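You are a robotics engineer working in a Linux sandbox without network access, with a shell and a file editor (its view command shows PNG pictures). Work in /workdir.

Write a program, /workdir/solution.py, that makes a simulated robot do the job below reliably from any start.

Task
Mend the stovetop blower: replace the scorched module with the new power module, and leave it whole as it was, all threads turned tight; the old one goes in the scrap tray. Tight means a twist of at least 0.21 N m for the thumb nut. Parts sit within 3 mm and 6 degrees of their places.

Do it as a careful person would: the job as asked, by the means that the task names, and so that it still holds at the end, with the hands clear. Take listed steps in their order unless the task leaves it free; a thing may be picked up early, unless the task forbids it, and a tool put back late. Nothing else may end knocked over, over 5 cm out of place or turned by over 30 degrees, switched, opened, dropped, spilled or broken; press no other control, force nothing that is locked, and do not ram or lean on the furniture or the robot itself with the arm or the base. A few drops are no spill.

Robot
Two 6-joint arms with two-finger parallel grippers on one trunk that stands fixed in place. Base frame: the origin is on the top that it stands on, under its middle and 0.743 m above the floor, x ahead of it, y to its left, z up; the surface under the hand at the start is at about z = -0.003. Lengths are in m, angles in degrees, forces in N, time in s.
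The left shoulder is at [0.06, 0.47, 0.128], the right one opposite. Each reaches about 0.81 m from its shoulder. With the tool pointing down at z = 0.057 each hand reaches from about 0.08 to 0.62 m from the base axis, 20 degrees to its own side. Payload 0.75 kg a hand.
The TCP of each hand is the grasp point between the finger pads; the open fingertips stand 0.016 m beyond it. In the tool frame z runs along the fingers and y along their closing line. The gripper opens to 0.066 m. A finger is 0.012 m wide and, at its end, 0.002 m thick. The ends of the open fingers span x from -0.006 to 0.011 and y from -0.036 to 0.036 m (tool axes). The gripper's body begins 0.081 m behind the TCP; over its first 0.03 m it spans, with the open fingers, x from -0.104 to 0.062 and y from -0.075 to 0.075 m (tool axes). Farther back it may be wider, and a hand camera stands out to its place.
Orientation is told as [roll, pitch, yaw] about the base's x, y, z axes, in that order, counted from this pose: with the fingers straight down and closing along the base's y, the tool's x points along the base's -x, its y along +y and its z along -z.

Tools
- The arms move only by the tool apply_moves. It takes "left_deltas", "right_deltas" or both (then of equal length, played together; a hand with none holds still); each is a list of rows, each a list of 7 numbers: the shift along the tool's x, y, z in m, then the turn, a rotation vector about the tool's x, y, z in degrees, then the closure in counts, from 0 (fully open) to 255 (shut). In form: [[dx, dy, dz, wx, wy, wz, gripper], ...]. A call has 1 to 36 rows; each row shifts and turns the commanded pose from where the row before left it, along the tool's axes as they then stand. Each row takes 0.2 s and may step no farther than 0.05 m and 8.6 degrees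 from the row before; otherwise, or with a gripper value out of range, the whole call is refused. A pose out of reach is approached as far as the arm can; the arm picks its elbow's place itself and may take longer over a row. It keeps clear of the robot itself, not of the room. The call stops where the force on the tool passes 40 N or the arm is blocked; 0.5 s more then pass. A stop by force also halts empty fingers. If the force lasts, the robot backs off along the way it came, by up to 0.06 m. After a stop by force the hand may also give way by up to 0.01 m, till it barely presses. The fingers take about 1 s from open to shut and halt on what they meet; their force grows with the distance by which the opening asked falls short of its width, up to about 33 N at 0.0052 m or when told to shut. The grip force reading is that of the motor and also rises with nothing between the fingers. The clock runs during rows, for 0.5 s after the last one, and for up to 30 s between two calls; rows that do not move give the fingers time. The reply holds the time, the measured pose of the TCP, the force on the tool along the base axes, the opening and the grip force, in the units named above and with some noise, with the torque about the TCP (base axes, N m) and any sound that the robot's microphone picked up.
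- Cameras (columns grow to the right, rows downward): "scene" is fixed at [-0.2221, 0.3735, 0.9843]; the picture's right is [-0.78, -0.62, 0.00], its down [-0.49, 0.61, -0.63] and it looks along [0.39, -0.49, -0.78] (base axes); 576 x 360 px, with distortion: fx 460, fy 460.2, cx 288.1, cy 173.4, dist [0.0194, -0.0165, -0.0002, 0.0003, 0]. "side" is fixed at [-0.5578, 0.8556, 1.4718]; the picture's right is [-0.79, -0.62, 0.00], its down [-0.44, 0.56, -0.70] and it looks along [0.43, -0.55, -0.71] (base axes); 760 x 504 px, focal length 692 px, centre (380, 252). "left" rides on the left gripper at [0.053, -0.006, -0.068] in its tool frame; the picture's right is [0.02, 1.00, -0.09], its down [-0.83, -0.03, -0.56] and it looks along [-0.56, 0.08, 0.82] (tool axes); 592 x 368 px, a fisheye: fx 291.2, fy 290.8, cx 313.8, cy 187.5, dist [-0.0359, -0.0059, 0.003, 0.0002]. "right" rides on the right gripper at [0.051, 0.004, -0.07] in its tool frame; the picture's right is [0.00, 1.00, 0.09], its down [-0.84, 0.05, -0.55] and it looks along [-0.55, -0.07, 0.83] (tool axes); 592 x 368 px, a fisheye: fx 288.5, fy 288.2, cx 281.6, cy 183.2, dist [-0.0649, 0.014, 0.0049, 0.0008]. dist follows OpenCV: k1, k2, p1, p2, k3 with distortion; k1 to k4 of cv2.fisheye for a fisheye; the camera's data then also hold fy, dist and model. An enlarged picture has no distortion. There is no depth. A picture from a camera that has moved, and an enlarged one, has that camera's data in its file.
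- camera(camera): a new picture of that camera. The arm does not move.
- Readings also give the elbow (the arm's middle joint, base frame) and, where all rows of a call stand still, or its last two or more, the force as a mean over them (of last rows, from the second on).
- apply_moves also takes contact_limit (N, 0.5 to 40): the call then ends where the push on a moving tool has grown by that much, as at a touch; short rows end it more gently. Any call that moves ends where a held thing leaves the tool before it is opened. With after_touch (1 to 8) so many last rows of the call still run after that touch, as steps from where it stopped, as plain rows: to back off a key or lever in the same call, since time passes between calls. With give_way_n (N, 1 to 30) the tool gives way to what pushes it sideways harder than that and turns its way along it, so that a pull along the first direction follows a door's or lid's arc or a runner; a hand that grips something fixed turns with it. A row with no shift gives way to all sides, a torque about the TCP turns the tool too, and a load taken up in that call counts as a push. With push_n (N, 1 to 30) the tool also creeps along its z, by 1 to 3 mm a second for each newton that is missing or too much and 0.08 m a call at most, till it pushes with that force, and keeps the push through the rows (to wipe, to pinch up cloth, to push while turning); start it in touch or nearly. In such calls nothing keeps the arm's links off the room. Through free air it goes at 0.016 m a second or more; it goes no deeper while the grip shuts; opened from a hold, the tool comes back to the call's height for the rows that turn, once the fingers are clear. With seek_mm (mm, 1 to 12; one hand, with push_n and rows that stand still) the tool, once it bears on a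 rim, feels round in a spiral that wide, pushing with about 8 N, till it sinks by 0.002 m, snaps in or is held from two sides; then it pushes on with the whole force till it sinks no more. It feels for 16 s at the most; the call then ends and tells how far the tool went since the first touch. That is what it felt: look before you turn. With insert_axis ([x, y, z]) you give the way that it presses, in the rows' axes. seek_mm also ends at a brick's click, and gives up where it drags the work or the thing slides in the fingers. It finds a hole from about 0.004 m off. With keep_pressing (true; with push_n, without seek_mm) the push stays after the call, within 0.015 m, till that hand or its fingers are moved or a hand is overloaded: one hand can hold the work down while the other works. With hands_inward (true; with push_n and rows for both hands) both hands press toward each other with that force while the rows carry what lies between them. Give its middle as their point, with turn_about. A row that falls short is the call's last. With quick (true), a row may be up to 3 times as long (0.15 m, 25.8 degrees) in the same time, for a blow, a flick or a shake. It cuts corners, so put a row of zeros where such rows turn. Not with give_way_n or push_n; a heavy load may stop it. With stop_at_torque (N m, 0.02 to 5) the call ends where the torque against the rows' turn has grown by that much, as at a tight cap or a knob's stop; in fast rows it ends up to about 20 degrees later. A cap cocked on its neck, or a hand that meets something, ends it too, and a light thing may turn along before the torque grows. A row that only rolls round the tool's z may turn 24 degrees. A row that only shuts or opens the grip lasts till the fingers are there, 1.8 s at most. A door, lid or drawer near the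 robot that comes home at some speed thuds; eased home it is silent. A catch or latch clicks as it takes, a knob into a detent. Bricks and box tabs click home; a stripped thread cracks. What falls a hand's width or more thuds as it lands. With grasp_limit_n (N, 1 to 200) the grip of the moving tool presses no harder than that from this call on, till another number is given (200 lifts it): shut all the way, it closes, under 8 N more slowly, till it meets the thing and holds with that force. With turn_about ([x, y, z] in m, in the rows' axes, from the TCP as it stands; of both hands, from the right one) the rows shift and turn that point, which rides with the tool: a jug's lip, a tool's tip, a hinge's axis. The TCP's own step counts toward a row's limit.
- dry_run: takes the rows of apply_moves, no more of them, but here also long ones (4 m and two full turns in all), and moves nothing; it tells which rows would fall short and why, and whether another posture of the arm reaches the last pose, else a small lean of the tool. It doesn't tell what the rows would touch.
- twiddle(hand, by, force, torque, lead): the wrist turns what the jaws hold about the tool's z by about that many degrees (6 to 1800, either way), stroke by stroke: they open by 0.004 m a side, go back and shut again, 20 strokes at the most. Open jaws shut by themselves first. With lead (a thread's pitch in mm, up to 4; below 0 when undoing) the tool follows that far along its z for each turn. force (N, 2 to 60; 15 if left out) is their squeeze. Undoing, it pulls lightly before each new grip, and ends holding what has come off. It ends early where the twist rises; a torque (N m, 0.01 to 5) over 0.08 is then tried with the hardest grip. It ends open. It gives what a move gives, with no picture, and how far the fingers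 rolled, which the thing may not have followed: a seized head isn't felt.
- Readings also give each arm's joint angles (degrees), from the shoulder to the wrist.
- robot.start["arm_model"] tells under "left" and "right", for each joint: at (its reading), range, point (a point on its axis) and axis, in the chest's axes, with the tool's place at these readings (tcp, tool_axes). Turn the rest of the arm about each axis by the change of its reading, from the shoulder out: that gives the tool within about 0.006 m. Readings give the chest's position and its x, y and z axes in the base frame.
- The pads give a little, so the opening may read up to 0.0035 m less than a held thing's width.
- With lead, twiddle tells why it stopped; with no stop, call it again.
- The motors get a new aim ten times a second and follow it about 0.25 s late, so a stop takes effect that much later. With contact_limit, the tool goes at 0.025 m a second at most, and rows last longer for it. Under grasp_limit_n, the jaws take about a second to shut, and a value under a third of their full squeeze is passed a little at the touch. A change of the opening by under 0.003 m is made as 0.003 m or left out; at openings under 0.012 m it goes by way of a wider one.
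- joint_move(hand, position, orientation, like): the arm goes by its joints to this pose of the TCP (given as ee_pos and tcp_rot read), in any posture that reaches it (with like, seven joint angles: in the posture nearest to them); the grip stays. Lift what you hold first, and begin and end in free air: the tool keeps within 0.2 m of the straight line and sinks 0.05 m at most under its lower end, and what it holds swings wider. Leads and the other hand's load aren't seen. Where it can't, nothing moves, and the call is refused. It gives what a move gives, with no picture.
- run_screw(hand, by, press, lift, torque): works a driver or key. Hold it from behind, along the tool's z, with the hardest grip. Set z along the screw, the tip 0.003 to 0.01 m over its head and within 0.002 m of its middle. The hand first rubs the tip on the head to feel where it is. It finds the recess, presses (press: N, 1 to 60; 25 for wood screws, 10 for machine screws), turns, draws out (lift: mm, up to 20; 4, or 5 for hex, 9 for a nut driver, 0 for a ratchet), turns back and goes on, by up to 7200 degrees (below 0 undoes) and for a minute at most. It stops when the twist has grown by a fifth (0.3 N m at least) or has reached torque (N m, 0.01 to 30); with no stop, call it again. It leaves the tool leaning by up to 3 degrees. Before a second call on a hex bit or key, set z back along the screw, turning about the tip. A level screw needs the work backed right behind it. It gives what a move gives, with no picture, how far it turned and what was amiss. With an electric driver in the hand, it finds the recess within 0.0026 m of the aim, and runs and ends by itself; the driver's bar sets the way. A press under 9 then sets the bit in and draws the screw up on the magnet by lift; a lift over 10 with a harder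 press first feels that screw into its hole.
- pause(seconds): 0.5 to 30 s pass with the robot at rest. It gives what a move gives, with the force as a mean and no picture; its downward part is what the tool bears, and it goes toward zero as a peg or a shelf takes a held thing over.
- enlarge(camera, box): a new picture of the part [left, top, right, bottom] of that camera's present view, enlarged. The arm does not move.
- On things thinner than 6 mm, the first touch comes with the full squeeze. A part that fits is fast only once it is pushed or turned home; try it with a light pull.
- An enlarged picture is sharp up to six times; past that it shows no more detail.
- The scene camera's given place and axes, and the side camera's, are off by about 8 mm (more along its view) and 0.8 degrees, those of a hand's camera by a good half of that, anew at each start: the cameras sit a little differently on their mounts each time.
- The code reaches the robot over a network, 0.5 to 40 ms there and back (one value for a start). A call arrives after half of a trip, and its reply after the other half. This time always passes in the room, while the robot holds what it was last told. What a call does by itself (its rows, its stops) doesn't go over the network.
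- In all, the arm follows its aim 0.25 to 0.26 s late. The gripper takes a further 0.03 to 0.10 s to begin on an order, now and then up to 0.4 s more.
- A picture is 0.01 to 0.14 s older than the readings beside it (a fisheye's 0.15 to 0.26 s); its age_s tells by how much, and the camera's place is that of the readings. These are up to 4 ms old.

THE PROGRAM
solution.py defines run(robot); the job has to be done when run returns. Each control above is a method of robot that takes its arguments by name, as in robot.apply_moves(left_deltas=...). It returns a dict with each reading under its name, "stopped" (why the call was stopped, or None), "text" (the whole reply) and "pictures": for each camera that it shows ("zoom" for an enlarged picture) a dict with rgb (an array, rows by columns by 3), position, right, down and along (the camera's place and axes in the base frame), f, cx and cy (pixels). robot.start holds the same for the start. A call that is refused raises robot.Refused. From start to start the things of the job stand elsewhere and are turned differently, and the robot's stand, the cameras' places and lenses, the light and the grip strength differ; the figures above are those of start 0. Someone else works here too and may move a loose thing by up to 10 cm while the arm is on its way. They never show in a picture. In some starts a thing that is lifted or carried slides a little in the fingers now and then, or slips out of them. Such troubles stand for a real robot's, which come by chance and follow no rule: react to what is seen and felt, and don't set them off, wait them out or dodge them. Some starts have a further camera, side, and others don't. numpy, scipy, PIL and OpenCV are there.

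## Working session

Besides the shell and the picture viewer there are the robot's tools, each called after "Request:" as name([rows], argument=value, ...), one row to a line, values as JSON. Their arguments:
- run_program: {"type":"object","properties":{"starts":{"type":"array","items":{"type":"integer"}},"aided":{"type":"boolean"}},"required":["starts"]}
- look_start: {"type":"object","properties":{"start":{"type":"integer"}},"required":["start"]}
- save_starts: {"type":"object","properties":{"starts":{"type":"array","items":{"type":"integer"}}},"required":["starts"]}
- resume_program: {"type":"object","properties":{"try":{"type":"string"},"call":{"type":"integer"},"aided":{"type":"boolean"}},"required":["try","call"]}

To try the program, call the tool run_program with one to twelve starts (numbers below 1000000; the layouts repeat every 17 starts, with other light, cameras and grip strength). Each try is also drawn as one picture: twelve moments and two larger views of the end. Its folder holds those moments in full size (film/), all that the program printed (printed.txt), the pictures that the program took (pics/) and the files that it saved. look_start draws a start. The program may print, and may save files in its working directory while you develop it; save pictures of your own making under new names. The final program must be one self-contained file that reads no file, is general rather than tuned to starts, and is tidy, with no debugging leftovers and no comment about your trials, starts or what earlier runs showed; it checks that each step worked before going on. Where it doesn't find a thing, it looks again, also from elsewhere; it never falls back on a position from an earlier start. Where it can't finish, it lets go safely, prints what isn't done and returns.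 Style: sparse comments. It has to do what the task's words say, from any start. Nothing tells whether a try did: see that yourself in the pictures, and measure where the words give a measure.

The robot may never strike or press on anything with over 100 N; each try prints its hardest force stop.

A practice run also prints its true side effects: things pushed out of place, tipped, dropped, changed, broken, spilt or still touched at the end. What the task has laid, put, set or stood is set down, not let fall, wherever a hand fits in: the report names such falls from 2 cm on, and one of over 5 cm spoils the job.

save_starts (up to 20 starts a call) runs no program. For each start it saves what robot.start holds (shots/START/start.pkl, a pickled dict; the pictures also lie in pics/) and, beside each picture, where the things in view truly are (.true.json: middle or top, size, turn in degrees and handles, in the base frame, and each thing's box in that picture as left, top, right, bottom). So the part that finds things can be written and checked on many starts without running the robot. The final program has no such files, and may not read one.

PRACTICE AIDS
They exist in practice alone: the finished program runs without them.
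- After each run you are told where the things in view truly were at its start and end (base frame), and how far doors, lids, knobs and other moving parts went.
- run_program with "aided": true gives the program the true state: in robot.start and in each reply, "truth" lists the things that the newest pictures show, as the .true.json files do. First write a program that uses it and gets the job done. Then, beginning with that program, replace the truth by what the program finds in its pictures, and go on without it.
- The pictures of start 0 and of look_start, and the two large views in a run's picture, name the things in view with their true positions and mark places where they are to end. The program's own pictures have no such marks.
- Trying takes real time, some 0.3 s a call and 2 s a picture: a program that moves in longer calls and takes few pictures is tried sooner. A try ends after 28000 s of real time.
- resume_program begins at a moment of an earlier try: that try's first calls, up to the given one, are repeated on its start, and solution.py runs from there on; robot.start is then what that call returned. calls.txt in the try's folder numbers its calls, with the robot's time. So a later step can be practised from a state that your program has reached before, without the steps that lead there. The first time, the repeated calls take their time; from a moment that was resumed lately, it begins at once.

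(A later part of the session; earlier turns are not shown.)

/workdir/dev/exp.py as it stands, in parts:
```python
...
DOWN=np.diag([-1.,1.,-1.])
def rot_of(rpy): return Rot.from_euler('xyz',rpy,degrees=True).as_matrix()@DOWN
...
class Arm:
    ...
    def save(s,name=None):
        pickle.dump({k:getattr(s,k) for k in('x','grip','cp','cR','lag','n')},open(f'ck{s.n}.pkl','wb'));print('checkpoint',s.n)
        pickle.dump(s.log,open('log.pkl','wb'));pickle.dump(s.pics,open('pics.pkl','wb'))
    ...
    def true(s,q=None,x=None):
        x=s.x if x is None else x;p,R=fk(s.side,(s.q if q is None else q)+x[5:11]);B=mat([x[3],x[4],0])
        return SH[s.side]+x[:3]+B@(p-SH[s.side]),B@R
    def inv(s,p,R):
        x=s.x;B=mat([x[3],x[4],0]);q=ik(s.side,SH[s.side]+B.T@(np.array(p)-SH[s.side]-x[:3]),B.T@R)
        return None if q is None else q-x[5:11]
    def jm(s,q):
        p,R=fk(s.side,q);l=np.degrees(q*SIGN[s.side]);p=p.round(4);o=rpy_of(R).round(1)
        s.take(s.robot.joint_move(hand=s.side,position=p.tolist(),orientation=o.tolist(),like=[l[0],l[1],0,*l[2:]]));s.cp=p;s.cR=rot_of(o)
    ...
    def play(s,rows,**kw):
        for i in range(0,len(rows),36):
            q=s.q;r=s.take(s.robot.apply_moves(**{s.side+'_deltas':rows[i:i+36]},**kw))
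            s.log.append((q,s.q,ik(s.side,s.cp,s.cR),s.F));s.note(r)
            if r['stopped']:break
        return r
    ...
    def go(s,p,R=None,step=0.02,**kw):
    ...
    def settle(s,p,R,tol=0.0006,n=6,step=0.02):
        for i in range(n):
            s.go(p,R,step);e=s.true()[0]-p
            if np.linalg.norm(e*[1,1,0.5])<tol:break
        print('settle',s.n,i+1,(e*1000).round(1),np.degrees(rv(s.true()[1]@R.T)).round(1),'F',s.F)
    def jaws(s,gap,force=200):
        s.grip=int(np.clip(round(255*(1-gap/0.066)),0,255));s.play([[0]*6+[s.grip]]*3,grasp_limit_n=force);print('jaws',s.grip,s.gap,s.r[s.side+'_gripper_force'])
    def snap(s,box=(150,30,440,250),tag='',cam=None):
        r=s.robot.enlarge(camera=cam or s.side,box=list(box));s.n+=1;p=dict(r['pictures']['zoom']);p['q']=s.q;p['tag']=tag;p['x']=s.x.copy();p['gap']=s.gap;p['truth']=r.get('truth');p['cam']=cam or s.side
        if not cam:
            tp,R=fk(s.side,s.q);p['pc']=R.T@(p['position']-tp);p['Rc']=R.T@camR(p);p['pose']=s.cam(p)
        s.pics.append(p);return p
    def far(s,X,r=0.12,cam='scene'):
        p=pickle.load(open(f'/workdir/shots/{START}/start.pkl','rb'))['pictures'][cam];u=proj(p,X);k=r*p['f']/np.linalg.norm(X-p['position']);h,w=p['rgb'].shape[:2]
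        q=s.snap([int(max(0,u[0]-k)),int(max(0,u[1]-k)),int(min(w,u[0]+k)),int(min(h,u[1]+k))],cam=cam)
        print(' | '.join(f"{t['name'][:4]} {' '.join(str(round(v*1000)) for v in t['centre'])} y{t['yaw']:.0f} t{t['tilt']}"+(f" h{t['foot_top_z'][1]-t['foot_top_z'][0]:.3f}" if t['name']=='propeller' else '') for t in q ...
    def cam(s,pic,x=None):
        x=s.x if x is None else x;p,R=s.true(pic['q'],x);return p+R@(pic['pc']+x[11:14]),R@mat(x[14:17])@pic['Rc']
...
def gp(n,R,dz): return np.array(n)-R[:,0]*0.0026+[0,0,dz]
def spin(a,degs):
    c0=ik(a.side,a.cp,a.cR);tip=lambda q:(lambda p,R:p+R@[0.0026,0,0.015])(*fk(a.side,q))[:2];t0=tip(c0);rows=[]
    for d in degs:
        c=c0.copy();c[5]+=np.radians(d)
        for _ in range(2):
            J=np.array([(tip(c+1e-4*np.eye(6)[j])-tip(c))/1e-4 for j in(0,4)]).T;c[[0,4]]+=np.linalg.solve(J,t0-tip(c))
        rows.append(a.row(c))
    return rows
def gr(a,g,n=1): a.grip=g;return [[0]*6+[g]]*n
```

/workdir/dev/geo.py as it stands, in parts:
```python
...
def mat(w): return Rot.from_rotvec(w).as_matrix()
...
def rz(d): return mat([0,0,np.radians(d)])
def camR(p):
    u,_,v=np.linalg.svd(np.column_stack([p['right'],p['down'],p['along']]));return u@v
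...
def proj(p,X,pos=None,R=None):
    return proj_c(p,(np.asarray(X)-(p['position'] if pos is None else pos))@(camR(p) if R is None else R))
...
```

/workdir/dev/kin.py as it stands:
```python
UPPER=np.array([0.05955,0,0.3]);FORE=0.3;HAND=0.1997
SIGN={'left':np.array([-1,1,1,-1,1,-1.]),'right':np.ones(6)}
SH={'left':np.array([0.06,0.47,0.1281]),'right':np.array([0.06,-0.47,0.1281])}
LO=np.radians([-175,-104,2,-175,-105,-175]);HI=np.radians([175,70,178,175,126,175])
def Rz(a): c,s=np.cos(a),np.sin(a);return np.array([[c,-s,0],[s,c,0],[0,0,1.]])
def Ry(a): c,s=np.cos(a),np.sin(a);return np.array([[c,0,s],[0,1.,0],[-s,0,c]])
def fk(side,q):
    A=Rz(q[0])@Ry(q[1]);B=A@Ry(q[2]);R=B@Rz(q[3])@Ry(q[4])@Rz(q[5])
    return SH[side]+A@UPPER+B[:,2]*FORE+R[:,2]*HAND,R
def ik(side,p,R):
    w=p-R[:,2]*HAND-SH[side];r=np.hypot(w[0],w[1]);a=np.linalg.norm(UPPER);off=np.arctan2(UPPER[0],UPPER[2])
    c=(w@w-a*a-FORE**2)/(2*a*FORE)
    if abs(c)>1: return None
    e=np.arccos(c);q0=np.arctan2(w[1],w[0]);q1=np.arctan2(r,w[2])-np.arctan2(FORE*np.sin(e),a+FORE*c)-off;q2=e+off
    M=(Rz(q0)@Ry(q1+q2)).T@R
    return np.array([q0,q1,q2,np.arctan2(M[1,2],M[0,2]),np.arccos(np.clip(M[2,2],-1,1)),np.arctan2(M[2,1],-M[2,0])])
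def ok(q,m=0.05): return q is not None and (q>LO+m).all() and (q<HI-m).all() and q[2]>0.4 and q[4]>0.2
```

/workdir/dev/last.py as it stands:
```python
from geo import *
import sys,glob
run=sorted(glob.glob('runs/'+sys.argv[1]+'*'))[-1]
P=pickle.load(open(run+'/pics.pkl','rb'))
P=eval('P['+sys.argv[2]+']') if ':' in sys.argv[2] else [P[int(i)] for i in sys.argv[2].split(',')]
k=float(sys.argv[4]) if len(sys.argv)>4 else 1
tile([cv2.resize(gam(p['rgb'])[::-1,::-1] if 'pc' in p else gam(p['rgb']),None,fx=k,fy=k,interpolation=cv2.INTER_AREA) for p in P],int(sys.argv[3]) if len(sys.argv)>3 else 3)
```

```bash
cd /workdir && cat > dev/t.py <<'E'
exec(open('/workdir/dev/exp.py').read())
L=pickle.load(open('runs/016_start3/log.pkl','rb'))
for q0,q,c,F in L[-6:]: print(np.degrees(q).round(1),np.degrees(c).round(1))
st=pickle.load(open('shots/3/start.pkl','rb'))
print([ (j['range']) for j in st['arm_model']['left']['joints']] if 'joints' in st['arm_model']['left'] else st['arm_model']['left'])
print(pickle.load(open('runs/016_start3/ck231.pkl','rb')))
E
python dev/t.py
```

```text
[-87.  -25.6 161.7 -25.    3.1  23.8] [-85.9 -25.1 161.7 -54.3   2.7  53.8]
[-86.5 -25.  161.8 -31.5   2.6  30.4] [-85.5 -24.8 161.8 -53.5   2.6  53. ]
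[-86.  -24.9 161.9 -37.2   3.2  36.2] [-85.2 -24.8 161.8 -52.9   3.3  52.5]
[ -85.8  -20.5  163.1 -159.5    4.7  158.2] [ -85.1  -20.   163.2 -154.1    5.1  153.7]
[ -85.4  -20.2  163.3 -155.7    4.8  155.4] [ -85.1  -20.   163.2 -154.1    5.1  153.7]
[ -85.6  -23.7  164.  -152.7    2.6  151.6] [-83.5 -46.6 163.1 -11.6  20.   11.1]
{'at': [37.53, -4.62, 0.01, 82.66, -0.04, 102.52, 37.43], 'range': [[-175.0, 175.0], [-104.0, 70.0], [0.0, 0.0], [2.0, 178.0], [-175.0, 175.0], [-105.0, 126.0], [-175.0, 175.0]], 'point': [[0.06, 0.47, -0.048], [0.06, 0.47, 0.0], [0.06, 0.47, 0.0], [0.0879, 0.4486, 0.3039], [0.2431, 0.3294, 0.3453], [0.3207, 0.2698, 0.366], [0.3199, 0.2705, 0.2613]], 'axis': [[0.0, 0.0, -1.0], [0.6091, 0.7931, 0.0], [0.0, 0.0, 0.0], [0.6091, 0.7931, 0.0], [-0.7759, 0.5959, -0.2073], [0.609, 0.7932, 0.0006], [0.0074, -0.0064, 1.0]], 'slides': [False, False, False, False, False, False, False], 'tcp': [0.3193, 0.2711, 0.1663], 'tool_axes': [[-1.0, 0.0008, 0.0066], [0.0008, 1.0, 0.0064], [-0.0066, 0.0064, -1.0]]}
{'x': array([ 0.00168208, -0.000343  ,  0.00074217,  0.00060245, -0.00025001, -0.01168545,  0.00321599, -0.00086142,  0.02435671,  0.00007894,  0.03646713,  0.00266498, -0.00586194, -0.00563674,
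        0.00047478,  0.00029327,  0.0008867 ]), 'grip': 81, 'cp': array([0.07246048, 0.2403113 , 0.10011454]), 'cR': array([[-0.07762171,  0.99692815,  0.01044665],
       [ 0.71606614,  0.06303823, -0.69518017],
       [-0.69370321, -0.04648058, -0.71875963]]), 'lag': array([[-0.0172441 , -0.00650827,  0.00413516, -0.004306  , -0.00972438, -0.01463593],
       [-0.0014986 ,  0.0389409 ,  0.01557943,  0.00803258,  0.00509714,  0.00925319]]), 'n': 231}
```

```bash
cd /workdir && cat > solution.py <<'E'
exec(open('/workdir/dev/exp.py').read())
def run(robot):
    a=Arm(robot,'left','/workdir/runs/016_start3/ck217.pkl');s=1.072
    Rp=rz(90)@mat([np.radians(-41.2),0,0]);e=np.array([0.03,0.2,-0.006]);g2=e+Rp@(np.array([0,-8,157])-[0,15,136])*s/1000;R=Rp@rot_of([0,0,-90]);tp=g2-R@[0.0026,0,0.0168]
    print(np.degrees(a.q),np.degrees(a.inv(tp,R)))
    a.jm(a.inv([0.1,0.15,0.26],rot_of([0,0,-100])))
    a.go(tp+[0,0,0.15],R);a.settle(tp+[0,0,0.015],R,n=3);a.go(tp-[0,0,0.001],R,0.002);a.jaws(0.045);a.go(tp-0.08*R[:,2],R);a.snap();a.far(e,0.12);a.go([0.1,0.15,0.28],rot_of([0,0,-100]));a.save()
    T={t['name']:t for t in a.pics[-1]['truth']};f=T['blower foot'];Rb=rz(f['yaw']);o=np.r_[f['centre'][:2],-0.006];W=lambda *v:o+Rb@np.array(v)*s/1000
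    R=rot_of([0,0,f['yaw']]);g=W(0,0,99.5);a.jm(a.inv(gp(g,R,0.14),R));a.snap();a.settle(gp(g,R,0.07),R,n=3);a.jaws(0.066);a.snap();a.settle(gp(g,R,0.0168),R,n=4);a.snap();a.save();a.jaws(0);a.far(g,0.1)
    for dz in (0.02,0.05,0.075):
        a.go(gp(g,R,0.0168+dz),R,0.004);print(a.true()[0]-gp(g,R,0.0168),a.F);a.snap((130,0,460,300));a.far(g,0.1)
    a.save()
    t=np.array([0.3,-0.03,-0.0045]);t=np.array([0.16,0.23,-0.0045]);R=rot_of([0,0,-90]);a.go(gp(t,R,0.22),R);a.settle(gp(t,R,0.03),R,n=2);a.go(gp(t,R,0.016),R,0.003);a.jaws(0.066);a.go(gp(t,R,0.08),R);a.snap();a.go(gp(t,R,0.25),R);a.far(t);a.save()
    R=rot_of([0,0,f['yaw']]);g=W(0,0,90.5);a.go(gp(g,R,0.14),R);a.snap();a.settle(gp(g,R,0.05),R,n=2);a.snap();a.settle(gp(g,R,0.0168),R,n=4);a.snap();a.save();a.jaws(0);a.far(g,0.1)
    for dz in (0.02,0.05,0.085):
        a.go(gp(g,R,0.0168+dz),R,0.004);print(a.true()[0]-gp(g,R,0.0168),a.F);a.snap((130,0,460,300));a.far(g,0.1)
    a.save()
E
```

```text
(no output)
```

Request:
resume_program(try="016_start3", call=217, aided=true)

```text
start 3: the program ran to its end; ended at 451 s after 62 calls; force stops 0; side effects: sf burnt is still touched; sf plate is still touched; picture: runs/017_start3/film.png
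truly, at the start (base frame, m): blower foot middle [0.248, 0.117, 0.078], turned -110.0 degrees; power module middle [0.112, 0.013, 0.0], turned 177.0 degrees; copper plate middle [0.248, 0.117, 0.095], turned -110.0 degrees; heat sink middle [0.248, 0.117, 0.119], turned -110.0 degrees; motor bracket middle [0.235, 0.122, 0.161], turned -110.0 degrees; propeller middle [0.205, 0.133, 0.167], turned -110.0 degrees; thumb nut middle [0.266, 0.168, 0.157], turned 0.0 degrees; thumb nut middle [0.229, 0.067, 0.156], turned -110.0 degrees; scorched module middle [0.248, 0.117, 0.084], turned -110.0 degrees; scrap top [0.051, -0.173, -0.002], turned -88.0 degrees; leaflet middle [0.466, 0.385, 0.132], turned -84.0 degrees
truly, at the end (base frame, m): blower foot middle [0.25, 0.117, 0.078], turned -108.0 degrees; power module middle [0.112, 0.013, 0.0], turned 177.0 degrees; copper plate middle [0.25, 0.117, 0.178], turned -108.0 degrees; heat sink middle [0.16, 0.229, 0.014], turned -90.0 degrees; motor bracket middle [0.037, 0.197, 0.03], turned 90.0 degrees; propeller middle [0.056, 0.197, 0.056], turned 90.0 degrees; thumb nut middle [0.201, 0.329, 0.002], turned 9.0 degrees; thumb nut middle [0.244, 0.331, 0.002], turned 103.0 degrees; scorched module middle [0.25, 0.117, 0.167], turned -108.0 degrees; scrap top [0.051, -0.173, -0.002], turned -88.0 degrees; leaflet middle [0.466, 0.385, 0.132], turned -84.0 degrees; scrap tray middle [0.051, -0.173, 0.006], turned -88.0 degrees
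0007305 0.00005788 0.01520112] [ 0.6 -1.6 -9.1]
blow 251 116 78 y-108 t0 | powe 112 13 0 y177 t0 | copp 251 116 95 y-108 t0 | heat 251 116 135 y-108 t1 | moto 37 197 30 y90 t48 | prop 56 197 56 y90 t48 h0.129 | thum 201 329 2 y9 t0 | thum 244 331 2 y103 t0 | scor 251 116 84 y-108 t0
[0.00008651 0.00052368 0.04629159] [ 0.8 -3.  -9.1]
blow 251 116 78 y-108 t0 | powe 112 13 0 y177 t0 | copp 251 117 95 y-108 t0 | heat 250 117 165 y-108 t1 | moto 37 197 30 y90 t48 | prop 56 197 56 y90 t48 h0.129 | thum 201 329 2 y9 t0 | thum 244 331 2 y103 t0 | scor 251 117 84 y-108 t0
[0.00066652 0.00044675 0.07402934] [ 0.1 -1.6 -8.4]
blow 251 116 78 y-108 t0 | powe 112 13 0 y177 t0 | copp 251 117 95 y-108 t0 | heat 251 117 193 y-108 t1 | moto 37 197 30 y90 t48 | prop 56 197 56 y90 t48 h0.129 | thum 201 329 2 y9 t0 | thum 244 331 2 y103 t0 | scor 251 117 84 y-108 t0
checkpoint 251
settle 254 2 [ 0.7  0.5 -0.8] [-0.   0.1  0.3] F [ 1.  -2.4  0.2]
jaws 0 0.0659 0.1
blow 251 116 78 y-108 t0 | powe 112 13 0 y177 t0 | copp 251 117 95 y-108 t0 | heat 160 229 14 y-90 t0 | moto 37 197 30 y90 t48 | prop 56 197 56 y90 t48 h0.129 | thum 201 329 2 y9 t0 | thum 244 331 2 y103 t0 | scor 251 117 84 y-108 t0
checkpoint 260
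settle 264 2 [ 0.8  0.1 -2. ] [0.2 0.2 0.2] F [ 1.8 -1.7  4.6]
settle 267 2 [ 0.2 -0.1 -0.2] [0.1 0.  0.1] F [ 1.1 -0.9  4. ]
checkpoint 268
jaws 255 0.0425 32.1
blow 251 117 78 y-108 t0 | powe 112 13 0 y177 t0 | copp 251 117 95 y-108 t0 | heat 160 229 14 y-90 t0 | moto 37 197 30 y90 t48 | prop 56 197 56 y90 t48 h0.129 | thum 201 329 2 y9 t0 | thum 244 331 2 y103 t0 | scor 251 117 84 y-108 t0
[-0.000952    0.00148279  0.0113603 ] [  0.3  -0.3 -11.3]
blow 250 117 78 y-108 t0 | powe 112 13 0 y177 t0 | copp 250 118 109 y-108 t1 | heat 160 229 14 y-90 t0 | moto 37 197 30 y90 t48 | prop 56 197 56 y90 t48 h0.129 | thum 201 329 2 y9 t0 | thum 244 331 2 y103 t0 | scor 250 119 98 y-108 t1
[-0.00054202 -0.00027149  0.04386284] [  1.1  -0.1 -11.4]
blow 250 117 78 y-108 t0 | powe 112 13 0 y177 t0 | copp 250 117 141 y-108 t1 | heat 160 229 14 y-90 t0 | moto 37 197 30 y90 t48 | prop 56 197 56 y90 t48 h0.129 | thum 201 329 2 y9 t0 | thum 244 331 2 y103 t0 | scor 250 117 130 y-108 t1
[-0.0003468  -0.00033048  0.08084359] [  0.4  -2.1 -11.1]
blow 250 117 78 y-108 t0 | powe 112 13 0 y177 t0 | copp 250 117 178 y-108 t1 | heat 160 229 14 y-90 t0 | moto 37 197 30 y90 t48 | prop 56 197 56 y90 t48 h0.129 | thum 201 329 2 y9 t0 | thum 244 331 2 y103 t0 | scor 250 117 167 y-108 t1
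checkpoint 279
```

```bash
cd /workdir && head -c 2600 runs/017_start3/printed.txt | cut -c1-200; python - <<'E'
import pickle
P=pickle.load(open('/workdir/runs/017_start3/pics.pkl','rb'))
print([(i,p['cam']) for i,p in enumerate(P)])
E
python dev/last.py 017 0,2,3,4,6,8,10,12,14,15,16,18,20,22,23,11 4 0.66
```

```text
[-62.28621433   7.70333758  72.23374823  -1.51894447 100.37162403 133.13526071] [-121.34827808   10.57728265  126.58170189   34.67941773   71.5442482  -144.80556051]
settle 222 3 [-0.5  0.3  0.3] [-0.3  0.1  0. ] F [-2.7 -6.9 -5.8]
jaws 81 0.0451 0.0
blow 251 116 78 y-108 t0 | powe 112 13 0 y177 t0 | copp 251 116 95 y-108 t0 | heat 251 116 120 y-108 t0 | moto 37 197 30 y90 t48 | prop 56 197 56 y90 t48 h0.129 | thum 201 329 2 y9 t0 | thum 244 331 2
checkpoint 228
settle 233 3 [ 0.5  0.3 -2.4] [0.3 0.1 0.1] F [ 4.9 -9.4  2.6]
jaws 0 0.0659 0.0
settle 239 4 [ 0.6 -0.   0.2] [-0.1 -0.1  0.3] F [-4.2  7.6 -1.2]
checkpoint 240
jaws 255 0.0533 32.9
blow 251 116 78 y-108 t0 | powe 112 13 0 y177 t0 | copp 251 116 95 y-108 t0 | heat 252 116 120 y-108 t0 | moto 37 197 30 y90 t48 | prop 56 197 56 y90 t48 h0.129 | thum 201 329 2 y9 t0 | thum 244 331 2
[0.00007305 0.00005788 0.01520112] [ 0.6 -1.6 -9.1]
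blow 251 116 78 y-108 t0 | powe 112 13 0 y177 t0 | copp 251 116 95 y-108 t0 | heat 251 116 135 y-108 t1 | moto 37 197 30 y90 t48 | prop 56 197 56 y90 t48 h0.129 | thum 201 329 2 y9 t0 | thum 244 331 2
[0.00008651 0.00052368 0.04629159] [ 0.8 -3.  -9.1]
blow 251 116 78 y-108 t0 | powe 112 13 0 y177 t0 | copp 251 117 95 y-108 t0 | heat 250 117 165 y-108 t1 | moto 37 197 30 y90 t48 | prop 56 197 56 y90 t48 h0.129 | thum 201 329 2 y9 t0 | thum 244 331 2
[0.00066652 0.00044675 0.07402934] [ 0.1 -1.6 -8.4]
blow 251 116 78 y-108 t0 | powe 112 13 0 y177 t0 | copp 251 117 95 y-108 t0 | heat 251 117 193 y-108 t1 | moto 37 197 30 y90 t48 | prop 56 197 56 y90 t48 h0.129 | thum 201 329 2 y9 t0 | thum 244 331 2
checkpoint 251
settle 254 2 [ 0.7  0.5 -0.8] [-0.   0.1  0.3] F [ 1.  -2.4  0.2]
jaws 0 0.0659 0.1
blow 251 116 78 y-108 t0 | powe 112 13 0 y177 t0 | copp 251 117 95 y-108 t0 | heat 160 229 14 y-90 t0 | moto 37 197 30 y90 t48 | prop 56 197 56 y90 t48 h0.129 | thum 201 329 2 y9 t0 | thum 244 331 2 y
checkpoint 260
settle 264 2 [ 0.8  0.1 -2. ] [0.2 0.2 0.2] F [ 1.8 -1.7  4.6]
settle 267 2 [ 0.2 -0.1 -0.2] [0.1 0.  0.1] F [ 1.1 -0.9  4. ]
checkpoint 268
jaws 255 0.0425 32.1
blow 251 117 78 y-108 t0 | powe 112 13 0 y177 t0 | copp 251 117 95 y-108 t0 | heat 160 229 14 y-90 t0 | moto 37 197 30 y90 t48 | prop 56 197 56 y90 t48 h0.129 | thum 201 329 2 y9 t0 | thum 244 331 2 y
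[-0.000952    0.00148279  0.0113603 ] [  0.3  -0.3 -11.3]
blow 250 117 
[(0, 'left'), (1, 'scene'), (2, 'left'), (3, 'left'), (4, 'left'), (5, 'scene'), (6, 'left'), (7, 'scene'), (8, 'left'), (9, 'scene'), (10, 'left'), (11, 'scene'), (12, 'left'), (13, 'scene'), (14, 'left'), (15, 'left'), (16, 'left'), (17, 'scene'), (18, 'left'), (19, 'scene'), (20, 'left'), (21, 'scene'), (22, 'left'), (23, 'scene')]
```

View /workdir/pics/m.png

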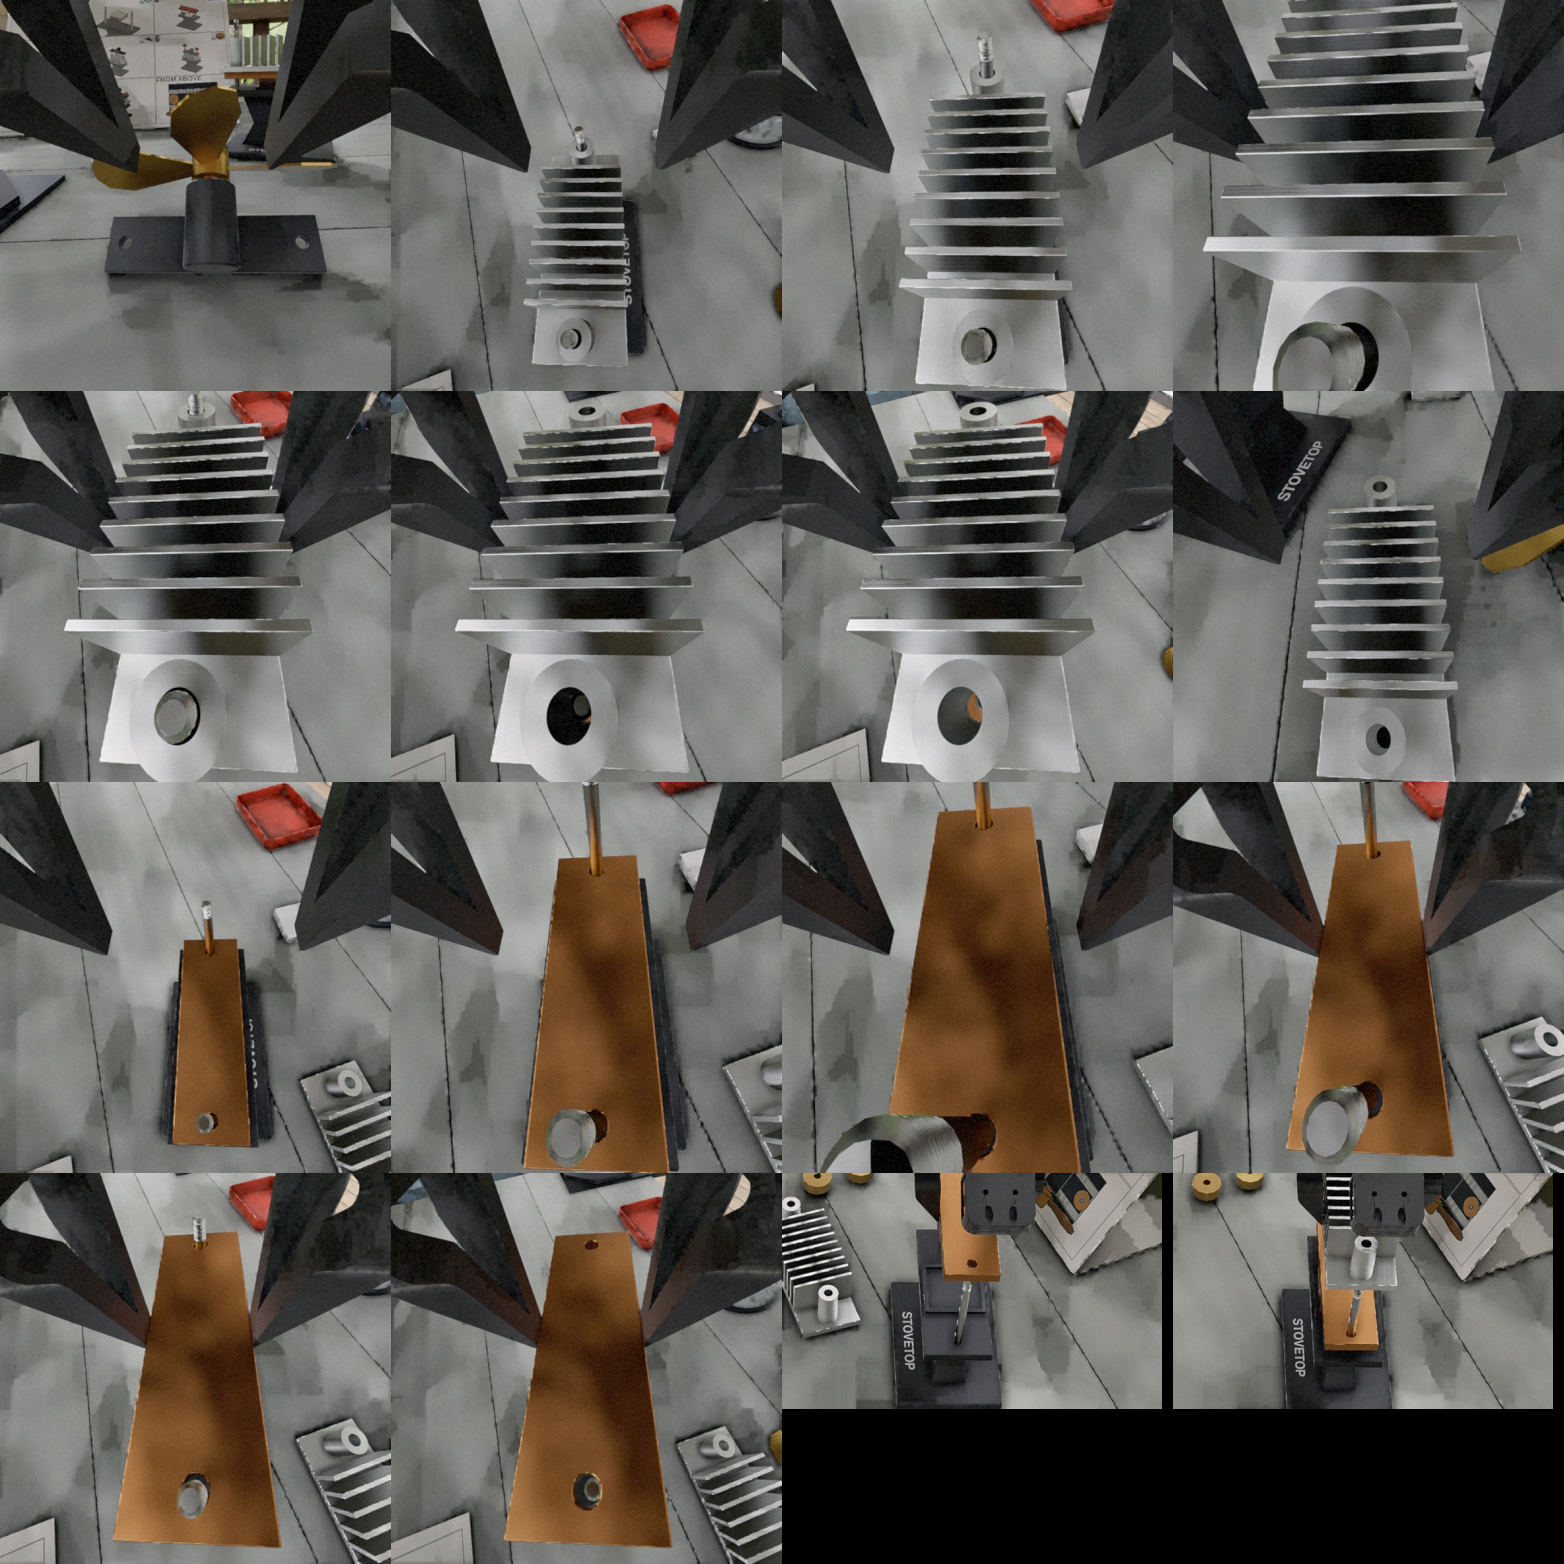

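```bash
cd /workdir
cat > solution.py <<'E'
exec(open('/workdir/dev/exp.py').read())
def run(robot):
    a=Arm(robot,'left','/workdir/runs/017_start3/ck251.pkl');s=1.072
    p0,R=a.true();p0=p0-[0.0006,0,0.007]
    Rb=rz(-108)
    for d in ((0,0),(0,1),(0,-1),(1.2,0),(0,2),(0,-2),(2.2,0),(0,3)):
        p=p0+Rb@[d[0]/1000,d[1]/1000,0]
        a.settle(p+[0,0,0.002],R,n=4,tol=0.0005);a.go(p-[0,0,0.010],R,0.0015);print(d,(Rb.T@(a.true()[0]-p0)*1000).round(1),a.F)
        q=a.snap((130,0,460,300));print(' | '.join(f"{t['name'][:4]} {' '.join(str(round(v*1000)) for v in t['centre'])} y{t['yaw']:.0f} t{t['tilt']}" for t in q['truth'] if t['name'][:4] in('blow','heat')))
        a.go(p+[0,0,0.008],R,0.004)
    a.save()
E
```

```text
(no output)
```

Request:
resume_program(try="017_start3", call=251, aided=true)

```text
start 3: the program ran to its end; ended at 480 s after 48 calls; force stops 0; side effects: sf sink is still touched; picture: runs/018_start3/film.png
truly, at the start (base frame, m): blower foot middle [0.248, 0.117, 0.078], turned -110.0 degrees; power module middle [0.112, 0.013, 0.0], turned 177.0 degrees; copper plate middle [0.248, 0.117, 0.095], turned -110.0 degrees; heat sink middle [0.248, 0.117, 0.119], turned -110.0 degrees; motor bracket middle [0.235, 0.122, 0.161], turned -110.0 degrees; propeller middle [0.205, 0.133, 0.167], turned -110.0 degrees; thumb nut middle [0.266, 0.168, 0.157], turned 0.0 degrees; thumb nut middle [0.229, 0.067, 0.156], turned -110.0 degrees; scorched module middle [0.248, 0.117, 0.084], turned -110.0 degrees; scrap top [0.051, -0.173, -0.002], turned -88.0 degrees; leaflet middle [0.466, 0.385, 0.132], turned -84.0 degrees
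truly, at the end (base frame, m): blower foot middle [0.251, 0.116, 0.078], turned -108.0 degrees; power module middle [0.112, 0.013, 0.0], turned 177.0 degrees; copper plate middle [0.251, 0.116, 0.095], turned -108.0 degrees; heat sink middle [0.254, 0.117, 0.196], turned -108.0 degrees; motor bracket middle [0.038, 0.196, 0.03], turned 89.0 degrees; propeller middle [0.057, 0.196, 0.056], turned 89.0 degrees; thumb nut middle [0.201, 0.329, 0.002], turned 9.0 degrees; thumb nut middle [0.244, 0.331, 0.002], turned 103.0 degrees; scorched module middle [0.251, 0.116, 0.084], turned -108.0 degrees; scrap top [0.051, -0.173, -0.002], turned -88.0 degrees; leaflet middle [0.466, 0.385, 0.132], turned -84.0 degrees; scrap tray middle [0.051, -0.173, 0.006], turned -88.0 degrees
settle 254 3 [-0.3 -0.1 -0.5] [-0.1 -0.1 -0. ] F [ 1.7 -0.9 -8.4]
(0, 0) [  0.5   0.2 -10.5] [ 0.5 -2.3  1.8]
blow 251 116 78 y-108 t0 | heat 251 117 177 y-108 t0
settle 261 4 [ 1.  -0.1 -0.4] [0.1 0.1 0.1] F [-5.   9.9 -7. ]
(0, 1) [-0.   1.  -8.7] [ 0.7 -1.   1.6]
blow 251 116 78 y-108 t0 | heat 252 117 179 y-108 t0
settle 266 2 [ 0.3  0.1 -0.3] [-0.2 -0.2 -0. ] F [  5.6 -11.3   1.2]
(0, -1) [-0.1 -0.2 -9.9] [ 0.9 -2.5  3.1]
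blow 251 116 78 y-108 t0 | heat 251 117 178 y-108 t1
settle 273 4 [-0.4  0.4  0.2] [ 0.   0.1 -0.2] F [  6.  -12.    0.3]
(1.2, 0) [ 0.6  0.  -9.9] [ 1.3 -2.9  2.1]
blow 251 116 78 y-108 t0 | heat 251 117 178 y-108 t1
settle 278 2 [-0.1 -0.1 -0.9] [ 0.1 -0.  -0.1] F [ 0.5 -0.8  0.1]
(0, 2) [ 0.4  1.9 -8. ] [ 1.8 -2.4  5.6]
blow 251 116 78 y-108 t0 | heat 252 115 180 y-108 t3
settle 282 1 [ 0.  -0.3 -0.5] [0.2 0.  0.1] F [  7.1 -11.9   1.4]
(0, -2) [-0.8 -3.  -4.2] [ 5.9 -9.7  4.6]
blow 251 116 78 y-108 t0 | heat 248 118 183 y-108 t1
settle 289 4 [ 0.1 -0.1  1.5] [-0.  -0.1 -0.2] F [-5.  10.1 -7.6]
(2.2, 0) [ 1.8 -0.  -9.6] [ 0.3 -0.4  1.6]
blow 251 116 78 y-108 t0 | heat 250 116 178 y-108 t0
settle 296 4 [ 0.5  0.8 -0.6] [ 0.2  0.  -0. ] F [-3.9  9.9 -6. ]
(0, 3) [-0.4  3.5 -5.3] [ 1.3 -2.5 15.5]
blow 251 116 78 y-108 t0 | heat 254 116 182 y-108 t0
checkpoint 299
```

```bash
cd /workdir
cat runs/015_start3/solution.py; cat > solution.py <<'E'
exec(open('/workdir/dev/exp.py').read())
def tr(q,*names): return [t for t in q['truth'] if t['name'][:4] in names]
def pr(q,*names): print(' | '.join(f"{t['name'][:4]} {' '.join(str(round(v*1000)) for v in t['centre'])} y{t['yaw']:.0f} t{t['tilt']}" for t in tr(q,*names)))
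def run(robot):
    a=Arm(robot,'left','/workdir/runs/016_start3/ck197.pkl');s=1.072
    t=np.array([0.244,0.331,0.0102]);R=rot_of([0,0,-180]);a.settle(gp(t,R,0.05),R,n=2);a.snap();a.settle(gp(t,R,0.007),R,n=3);a.jaws(0,15);a.snap();a.go(gp(t,R,0.25),R)
    o=np.array([0.2508,0.1164,-0.006]);W=lambda *v:o+rz(-108)@np.array(v)*s/1000
    R=rot_of([0,0,-98]);n=W(50,0,171)
    a.jm(a.inv(gp(n,R,0.08),R));a.settle(gp(n,R,0.03),R,n=3);pr(a.snap((200,90,400,280)),'blow','thum')
    a.settle(gp(n,R,0.011),R,n=5,tol=0.0004);pr(a.snap((200,90,400,280)),'blow','thum');a.go(gp(n,R,0.007-0.008),R,0.0015);print(a.true()[0]-gp(n,R,0.007),a.F);pr(a.snap((200,90,400,280)),'blow','thum')
    a.jaws(0.035,15);pr(a.snap((200,90,400,280)),'blow','thum');a.save()
    R=rot_of([0,0,-18]);a.go(gp(n,R,0.002),R)
    for i in range(13):
        q=a.snap((200,90,400,280));pr(q,'blow','thum');n=np.array([t for t in tr(q,'thum') if t['centre'][2]>0.1][0]['centre'])+[0,0,0.008]
        if n[2]<0.1652: break
        a.settle(gp(n,R,0.007),R,n=2,tol=0.001);rows=[]
        for k in range(3):
            rows+=gr(a,255)+spin(a,[20,40,60,80,80])+gr(a,120)+spin(a,[-20,-40,-60,-80,-80])
        a.play(rows,grasp_limit_n=15,quick=True)
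    a.save()
E
```

```text
exec(open('/workdir/dev/exp.py').read())
def run(robot):
    a=Arm(robot,'left','/workdir/runs/014_start3/ck131.pkl');a.lag[1,1]=0.035
    n=np.array([0.232,0.067,0.1646]);R=rot_of([0,0,-100]);a.jm(a.inv(gp(n,R,0.1),R));a.settle(gp(n,R,0.04),R,n=2);n=see(a,n);a.settle(gp(n,R,0.008),R,n=3);n=see(a,n);a.settle(gp(n,R,0.008),R,n=3);op=a.grip;a.save()
    a.jaws(0);q=a.q
    for i in range(10): a.play(spin(a,[-1,-2]));print(a.r['left_moment'],np.degrees(a.q-q)[5].round(2),np.degrees(a.q-ik('left',a.cp,a.cR))[5].round(2),a.gap)
    a.far(n,0.07);a.play(gr(a,op)+spin(a,[7,14,20]));a.save()
    for i in range(12):
        rows=[]
        for k in range(3): rows+=gr(a,255)+spin(a,[-20,-40,-60,-80,-80])+gr(a,op)+spin(a,[20,40,60,80,80])
        if a.play(rows,quick=True)['stopped']: break
        if i%3==0:n=see(a,n+[0,0,0.0007 if i==0 else 0.002]);a.settle(gp(n,R,0.008),R,n=2);a.far(n,0.07);a.save()
    a.snap();a.save()
```

Request:
resume_program(try="016_start3", call=197, aided=true)

```text
start 3: the program ran to its end; ended at 484 s after 49 calls; force stops 0; side effects: the hand isn't clear of sf foot; picture: runs/019_start3/film.png
truly, at the start (base frame, m): blower foot middle [0.248, 0.117, 0.078], turned -110.0 degrees; power module middle [0.112, 0.013, 0.0], turned 177.0 degrees; copper plate middle [0.248, 0.117, 0.095], turned -110.0 degrees; heat sink middle [0.248, 0.117, 0.119], turned -110.0 degrees; motor bracket middle [0.235, 0.122, 0.161], turned -110.0 degrees; propeller middle [0.205, 0.133, 0.167], turned -110.0 degrees; thumb nut middle [0.266, 0.168, 0.157], turned 0.0 degrees; thumb nut middle [0.229, 0.067, 0.156], turned -110.0 degrees; scorched module middle [0.248, 0.117, 0.084], turned -110.0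 degrees; scrap top [0.051, -0.173, -0.002], turned -88.0 degrees; leaflet middle [0.466, 0.385, 0.132], turned -84.0 degrees
truly, at the end (base frame, m): blower foot middle [0.246, 0.12, 0.078], turned -112.0 degrees; power module middle [0.112, 0.013, 0.0], turned 177.0 degrees; copper plate middle [0.246, 0.12, 0.095], turned -111.0 degrees; heat sink middle [0.246, 0.12, 0.119], turned -111.0 degrees; motor bracket middle [0.234, 0.126, 0.161], turned -111.0 degrees; propeller middle [0.204, 0.137, 0.167], turned -111.0 degrees; thumb nut middle [0.201, 0.329, 0.002], turned 9.0 degrees; thumb nut middle [0.227, 0.07, 0.157], turned 115.0 degrees; scorched module middle [0.247, 0.12, 0.084], turned -111.0 degrees; scrap top [0.051, -0.173, -0.002], turned -88.0 degrees; scrap tray middle [0.051, -0.173, 0.006], turned -88.0 degrees; leaflet middle [0.466, 0.385, 0.132], turned -84.0 degrees
settle 199 2 [0.7 0.3 2.6] [-0.6 -0.7 -0.1] F [ 7.5 -5.5  0.2]
settle 203 3 [ 0.2  1.  -0.2] [-0.1  0.3 -0.3] F [-2.8  0.7  3. ]
jaws 255 0.0263 13.0
settle 210 3 [ 0.2 -0.4 -1.4] [0.3 0.1 0.1] F [ 0.7  1.1 -6.1]
blow 251 116 78 y-108 t0 | thum 201 329 2 y9 t0 | thum 234 65 192 y-173 t0
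settle 212 1 [-0.1  0.1  0.1] [ 0.1  0.  -0. ] F [  5.9 -13.5   3.7]
blow 251 116 78 y-108 t0 | thum 201 329 2 y9 t0 | thum 234 66 174 y-173 t0
[-0.00007202 -0.00053063 -0.00439095] [  4.7 -12.1   3. ]
blow 251 116 78 y-108 t0 | thum 201 329 2 y9 t0 | thum 234 65 166 y-173 t0
jaws 120 0.0344 0.0
blow 251 116 78 y-108 t0 | thum 201 329 2 y9 t0 | thum 234 65 163 y-173 t0
checkpoint 217
blow 251 116 78 y-108 t0 | thum 201 329 2 y9 t0 | thum 234 65 163 y-173 t0
settle 221 2 [ 0.3 -0.8  0. ] [-0.3 -0.2  0. ] F [ 4.3 -7.8  0.9]
blow 250 116 78 y-108 t0 | thum 201 329 2 y9 t0 | thum 233 65 162 y-58 t0
settle 225 2 [ 0.3  0.7 -0.6] [ 0.2 -0.1  0.1] F [  4.8 -12.1   1.2]
blow 250 117 78 y-109 t0 | thum 201 329 2 y9 t0 | thum 232 67 161 y72 t0
settle 228 1 [ 0.3 -0.1 -0.7] [ 0.1  0.1 -0.2] F [  4.6 -11.    3.3]
blow 249 118 78 y-109 t0 | thum 201 329 2 y9 t0 | thum 232 67 160 y-164 t0
settle 231 1 [-0.1  0.4 -0.7] [ 0.1 -0.  -0.1] F [ 2.2 -4.2 -0.8]
blow 249 118 78 y-110 t0 | thum 201 329 2 y9 t0 | thum 231 68 160 y-43 t0
settle 234 1 [ 0.1 -0.9  0. ] [-0.  -0.2 -0.2] F [  5.3 -12.5   3.2]
blow 249 119 78 y-110 t0 | thum 201 329 2 y9 t0 | thum 230 69 159 y84 t0
settle 237 1 [ 0.8  0.1 -0. ] [-0.  -0.2  0. ] F [  6.1 -11.5   2.8]
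blow 248 119 78 y-110 t0 | thum 201 329 2 y9 t0 | thum 230 69 158 y-150 t0
settle 241 2 [1.6 0.4 1.3] [-0.1  0.   0.3] F [  4.6 -12.6   2. ]
blow 248 121 78 y-111 t0 | thum 201 329 2 y9 t0 | thum 228 70 158 y-14 t0
settle 244 1 [-0.1 -0.2  0.2] [-0.1  0.   0. ] F [ 4.7 -9.5  0. ]
blow 246 120 78 y-112 t0 | thum 201 329 2 y9 t0 | thum 227 70 157 y115 t0
checkpoint 246
```

```bash
cd /workdir
cat > solution.py <<'E'
exec(open('/workdir/dev/exp.py').read())
def tr(q,*names): return [t for t in q['truth'] if t['name'][:4] in names]
def pr(q,*names): print(' | '.join(f"{t['name'][:4]} {' '.join(str(round(v*1000)) for v in t['centre'])} y{t['yaw']:.0f} t{t['tilt']}" for t in tr(q,*names) if t['centre'][2]>0.03))
def st(a): print(a.r['left_moment'][2],np.degrees(a.q-ik('left',a.cp,a.cR))[[3,5]].round(2),a.gap,end=' ; ')
def run(robot):
    a=Arm(robot,'left','/workdir/runs/019_start3/ck246.pkl');s=1.072
    for i in range(12):
        a.play(gr(a,255)+spin(a,[20,40,60,80,80,80]),grasp_limit_n=200,quick=True);st(a);m=a.r['left_moment'][2];pr(a.snap((200,90,400,280)),'blow','thum')
        a.play(gr(a,120)+spin(a,[-20,-40,-60,-80,-80]),quick=True);a.save()
        if abs(m)>0.25: break
    a.play(gr(a,255,2))
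    for i in range(20):
        a.play(spin(a,[1,2,2,2]));st(a)
        if i%2: pr(a.snap((200,90,400,280)),'blow','thum')
    a.save()
E
```

```text
(no output)
```

Request:
resume_program(try="019_start3", call=246, aided=true)

```text
start 3: the program ran to its end; ended at 524 s after 40 calls; force stops 0; side effects: sf nut2 is still touched; picture: runs/020_start3/film.png
truly, at the start (base frame, m): blower foot middle [0.248, 0.117, 0.078], turned -110.0 degrees; power module middle [0.112, 0.013, 0.0], turned 177.0 degrees; copper plate middle [0.248, 0.117, 0.095], turned -110.0 degrees; heat sink middle [0.248, 0.117, 0.119], turned -110.0 degrees; motor bracket middle [0.235, 0.122, 0.161], turned -110.0 degrees; propeller middle [0.205, 0.133, 0.167], turned -110.0 degrees; thumb nut middle [0.266, 0.168, 0.157], turned 0.0 degrees; thumb nut middle [0.229, 0.067, 0.156], turned -110.0 degrees; scorched module middle [0.248, 0.117, 0.084], turned -110.0 degrees; scrap top [0.051, -0.173, -0.002], turned -88.0 degrees; leaflet middle [0.466, 0.385, 0.132], turned -84.0 degrees
truly, at the end (base frame, m): blower foot middle [0.28, 0.081, 0.078], turned -169.0 degrees; power module middle [0.112, 0.013, 0.0], turned 177.0 degrees; copper plate middle [0.281, 0.082, 0.095], turned -168.0 degrees; heat sink middle [0.281, 0.082, 0.119], turned -168.0 degrees; motor bracket middle [0.278, 0.095, 0.161], turned -168.0 degrees; propeller middle [0.271, 0.127, 0.167], turned -168.0 degrees; thumb nut middle [0.201, 0.329, 0.002], turned 9.0 degrees; thumb nut middle [0.228, 0.071, 0.157], turned -120.0 degrees; scorched module middle [0.281, 0.082, 0.084], turned -168.0 degrees; scrap top [0.051, -0.173, -0.002], turned -88.0 degrees; scrap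 tray middle [0.051, -0.173, 0.006], turned -88.0 degrees; leaflet middle [0.466, 0.385, 0.132], turned -84.0 degrees
0.06 [ 0.28 -0.69] 0.0266 ; blow 246 120 78 y-111 t0 | thum 227 70 157 y34 t0
checkpoint 249
0.22 [-0.09 -0.84] 0.0266 ; blow 246 120 78 y-112 t0 | thum 226 70 157 y-45 t0
checkpoint 252
0.41 [ 0.08 -1.91] 0.0252 ; blow 279 85 78 y-165 t0 | thum 227 71 157 y-117 t0
checkpoint 255
0.44 [ 0.02 -1.82] 0.0266 ; 0.41 [-0.05 -1.65] 0.0266 ; blow 279 84 78 y-165 t0 | thum 227 70 157 y-116 t0
0.42 [-0.19 -1.54] 0.0266 ; 0.36 [-0.12 -1.26] 0.0266 ; blow 279 84 78 y-165 t0 | thum 227 70 156 y-116 t0
0.33 [-0.2  -1.32] 0.0266 ; 0.3 [-0.14 -1.06] 0.0266 ; blow 279 84 78 y-165 t0 | thum 227 70 156 y-116 t0
0.29 [-0.22 -1.1 ] 0.0266 ; 0.2 [ 0.06 -0.77] 0.0266 ; blow 279 84 78 y-165 t0 | thum 227 70 156 y-116 t0
0.19 [ 0.03 -0.95] 0.0266 ; 0.18 [ 0.02 -0.64] 0.0263 ; blow 279 84 78 y-165 t0 | thum 227 70 156 y-116 t0
0.14 [-0.07 -0.58] 0.0263 ; 0.11 [-0.02 -0.51] 0.0259 ; blow 279 84 78 y-165 t0 | thum 227 70 156 y-116 t0
0.01 [-0.12  0.14] 0.0255 ; 0.06 [-0.12 -0.15] 0.0252 ; blow 279 84 78 y-165 t0 | thum 227 70 156 y-116 t0
0.2 [-0.09 -0.56] 0.0252 ; 0.28 [-0.18 -1.2 ] 0.0248 ; blow 279 84 78 y-165 t0 | thum 227 70 156 y-116 t0
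0.42 [-0.15 -1.59] 0.0248 ; 0.55 [-0.06 -1.68] 0.0252 ; blow 279 84 78 y-166 t0 | thum 227 71 156 y-117 t0
0.55 [-0.03 -2.06] 0.0252 ; 0.44 [ 0.06 -1.86] 0.0252 ; blow 280 81 78 y-169 t0 | thum 228 71 157 y-120 t0
checkpoint 286
```

```bash
cd /workdir
cat > solution.py <<'E'
exec(open('/workdir/dev/exp.py').read())
def whole(a,tag):
    r=a.robot.camera(camera=a.side);a.n+=1;p=dict(r['pictures'][a.side]);p.update(q=a.q,tag=tag,gap=a.gap,truth=r.get('truth'),cam=a.side)
    tp,R=fk(a.side,a.q);p['pc']=R.T@(p['position']-tp);p['Rc']=R.T@camR(p);a.pics.append(p);a.wide=p;return p
def zoom(a,X,r,tag):
    w=dict(a.wide,q=a.q);pos,R=a.cam(w);u=proj(w,X,pos,R);k=r*w['f']/np.linalg.norm(X-pos);u=np.clip(u,k,[592-k,368-k])
    return a.snap([int(u[0]-k),int(u[1]-k),int(u[0]+k),int(u[1]+k)],tag)
def run(robot):
    A={k:Arm(robot,k) for k in('left','right')};S={'left':1,'right':-1};T={}
    home=lambda k:A[k].jm(ik(k,np.array([0.27,0.42*S[k],0.36]),rot_of([0,0,0])))
    for k in A: home(k)
    for k,a in A.items():
        for p in ((.12,.28,.36),(.11,.13,.36),(.24,.15,.34)):
            a.jm(ik(k,np.array(p)*[1,S[k],1],rot_of([0,10,0])));T.update({t['name']:t for t in whole(a,'survey')['truth']})
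        a.snap((130,120,480,300),'fingers');home(k)
    c=np.r_[T['blower foot']['centre'][:2],0.14];k='left' if c[1]>0 else 'right';a=A[k];d=c-SH[k];az=np.degrees(np.arctan2(d[1],d[0]))
    for yaw,out,side,z in ((0,10,0,.3),(50,25,15,.3),(100,5,-15,.3),(150,20,0,.32),(60,30,-20,.34),(0,35,0,.3),(-60,10,-20,.3),(-100,25,20,.33),(-150,10,0,.3),(-30,5,20,.3)):
        for more in (0,8,16,24):
            R=rz(az)@mat(np.radians([side,-out-more,0]))@rz(yaw)@DOWN;v=R@[-0.25,0,0.97];cam=c+v*(z+0.065-c[2])/v[2];p=cam-R@[0.053,0,-0.068];q=ik(k,p,R)
            if ok(q) and q[4]>0.4:
                try: a.jm(q);zoom(a,c,0.09,'calib')
                except robot.Refused as e: print(e)
                break
    home(k)
    for name in ('power module','scrap tray'):
        c=np.array(T[name]['centre']);k='left' if c[1]>0 else 'right';a=A[k];d=c-SH[k];az=np.degrees(np.arctan2(d[1],d[0]))
        R=rz(az)@DOWN;a.jm(ik(k,np.r_[c[:2],0.3]+R[:,0]*0.02,R));zoom(a,c,0.05 if name[0]=='p' else 0.1,name);home(k)
    pickle.dump(A['left'].pics+A['right'].pics,open('pics.pkl','wb'))
E
```

```text
(no output)
```

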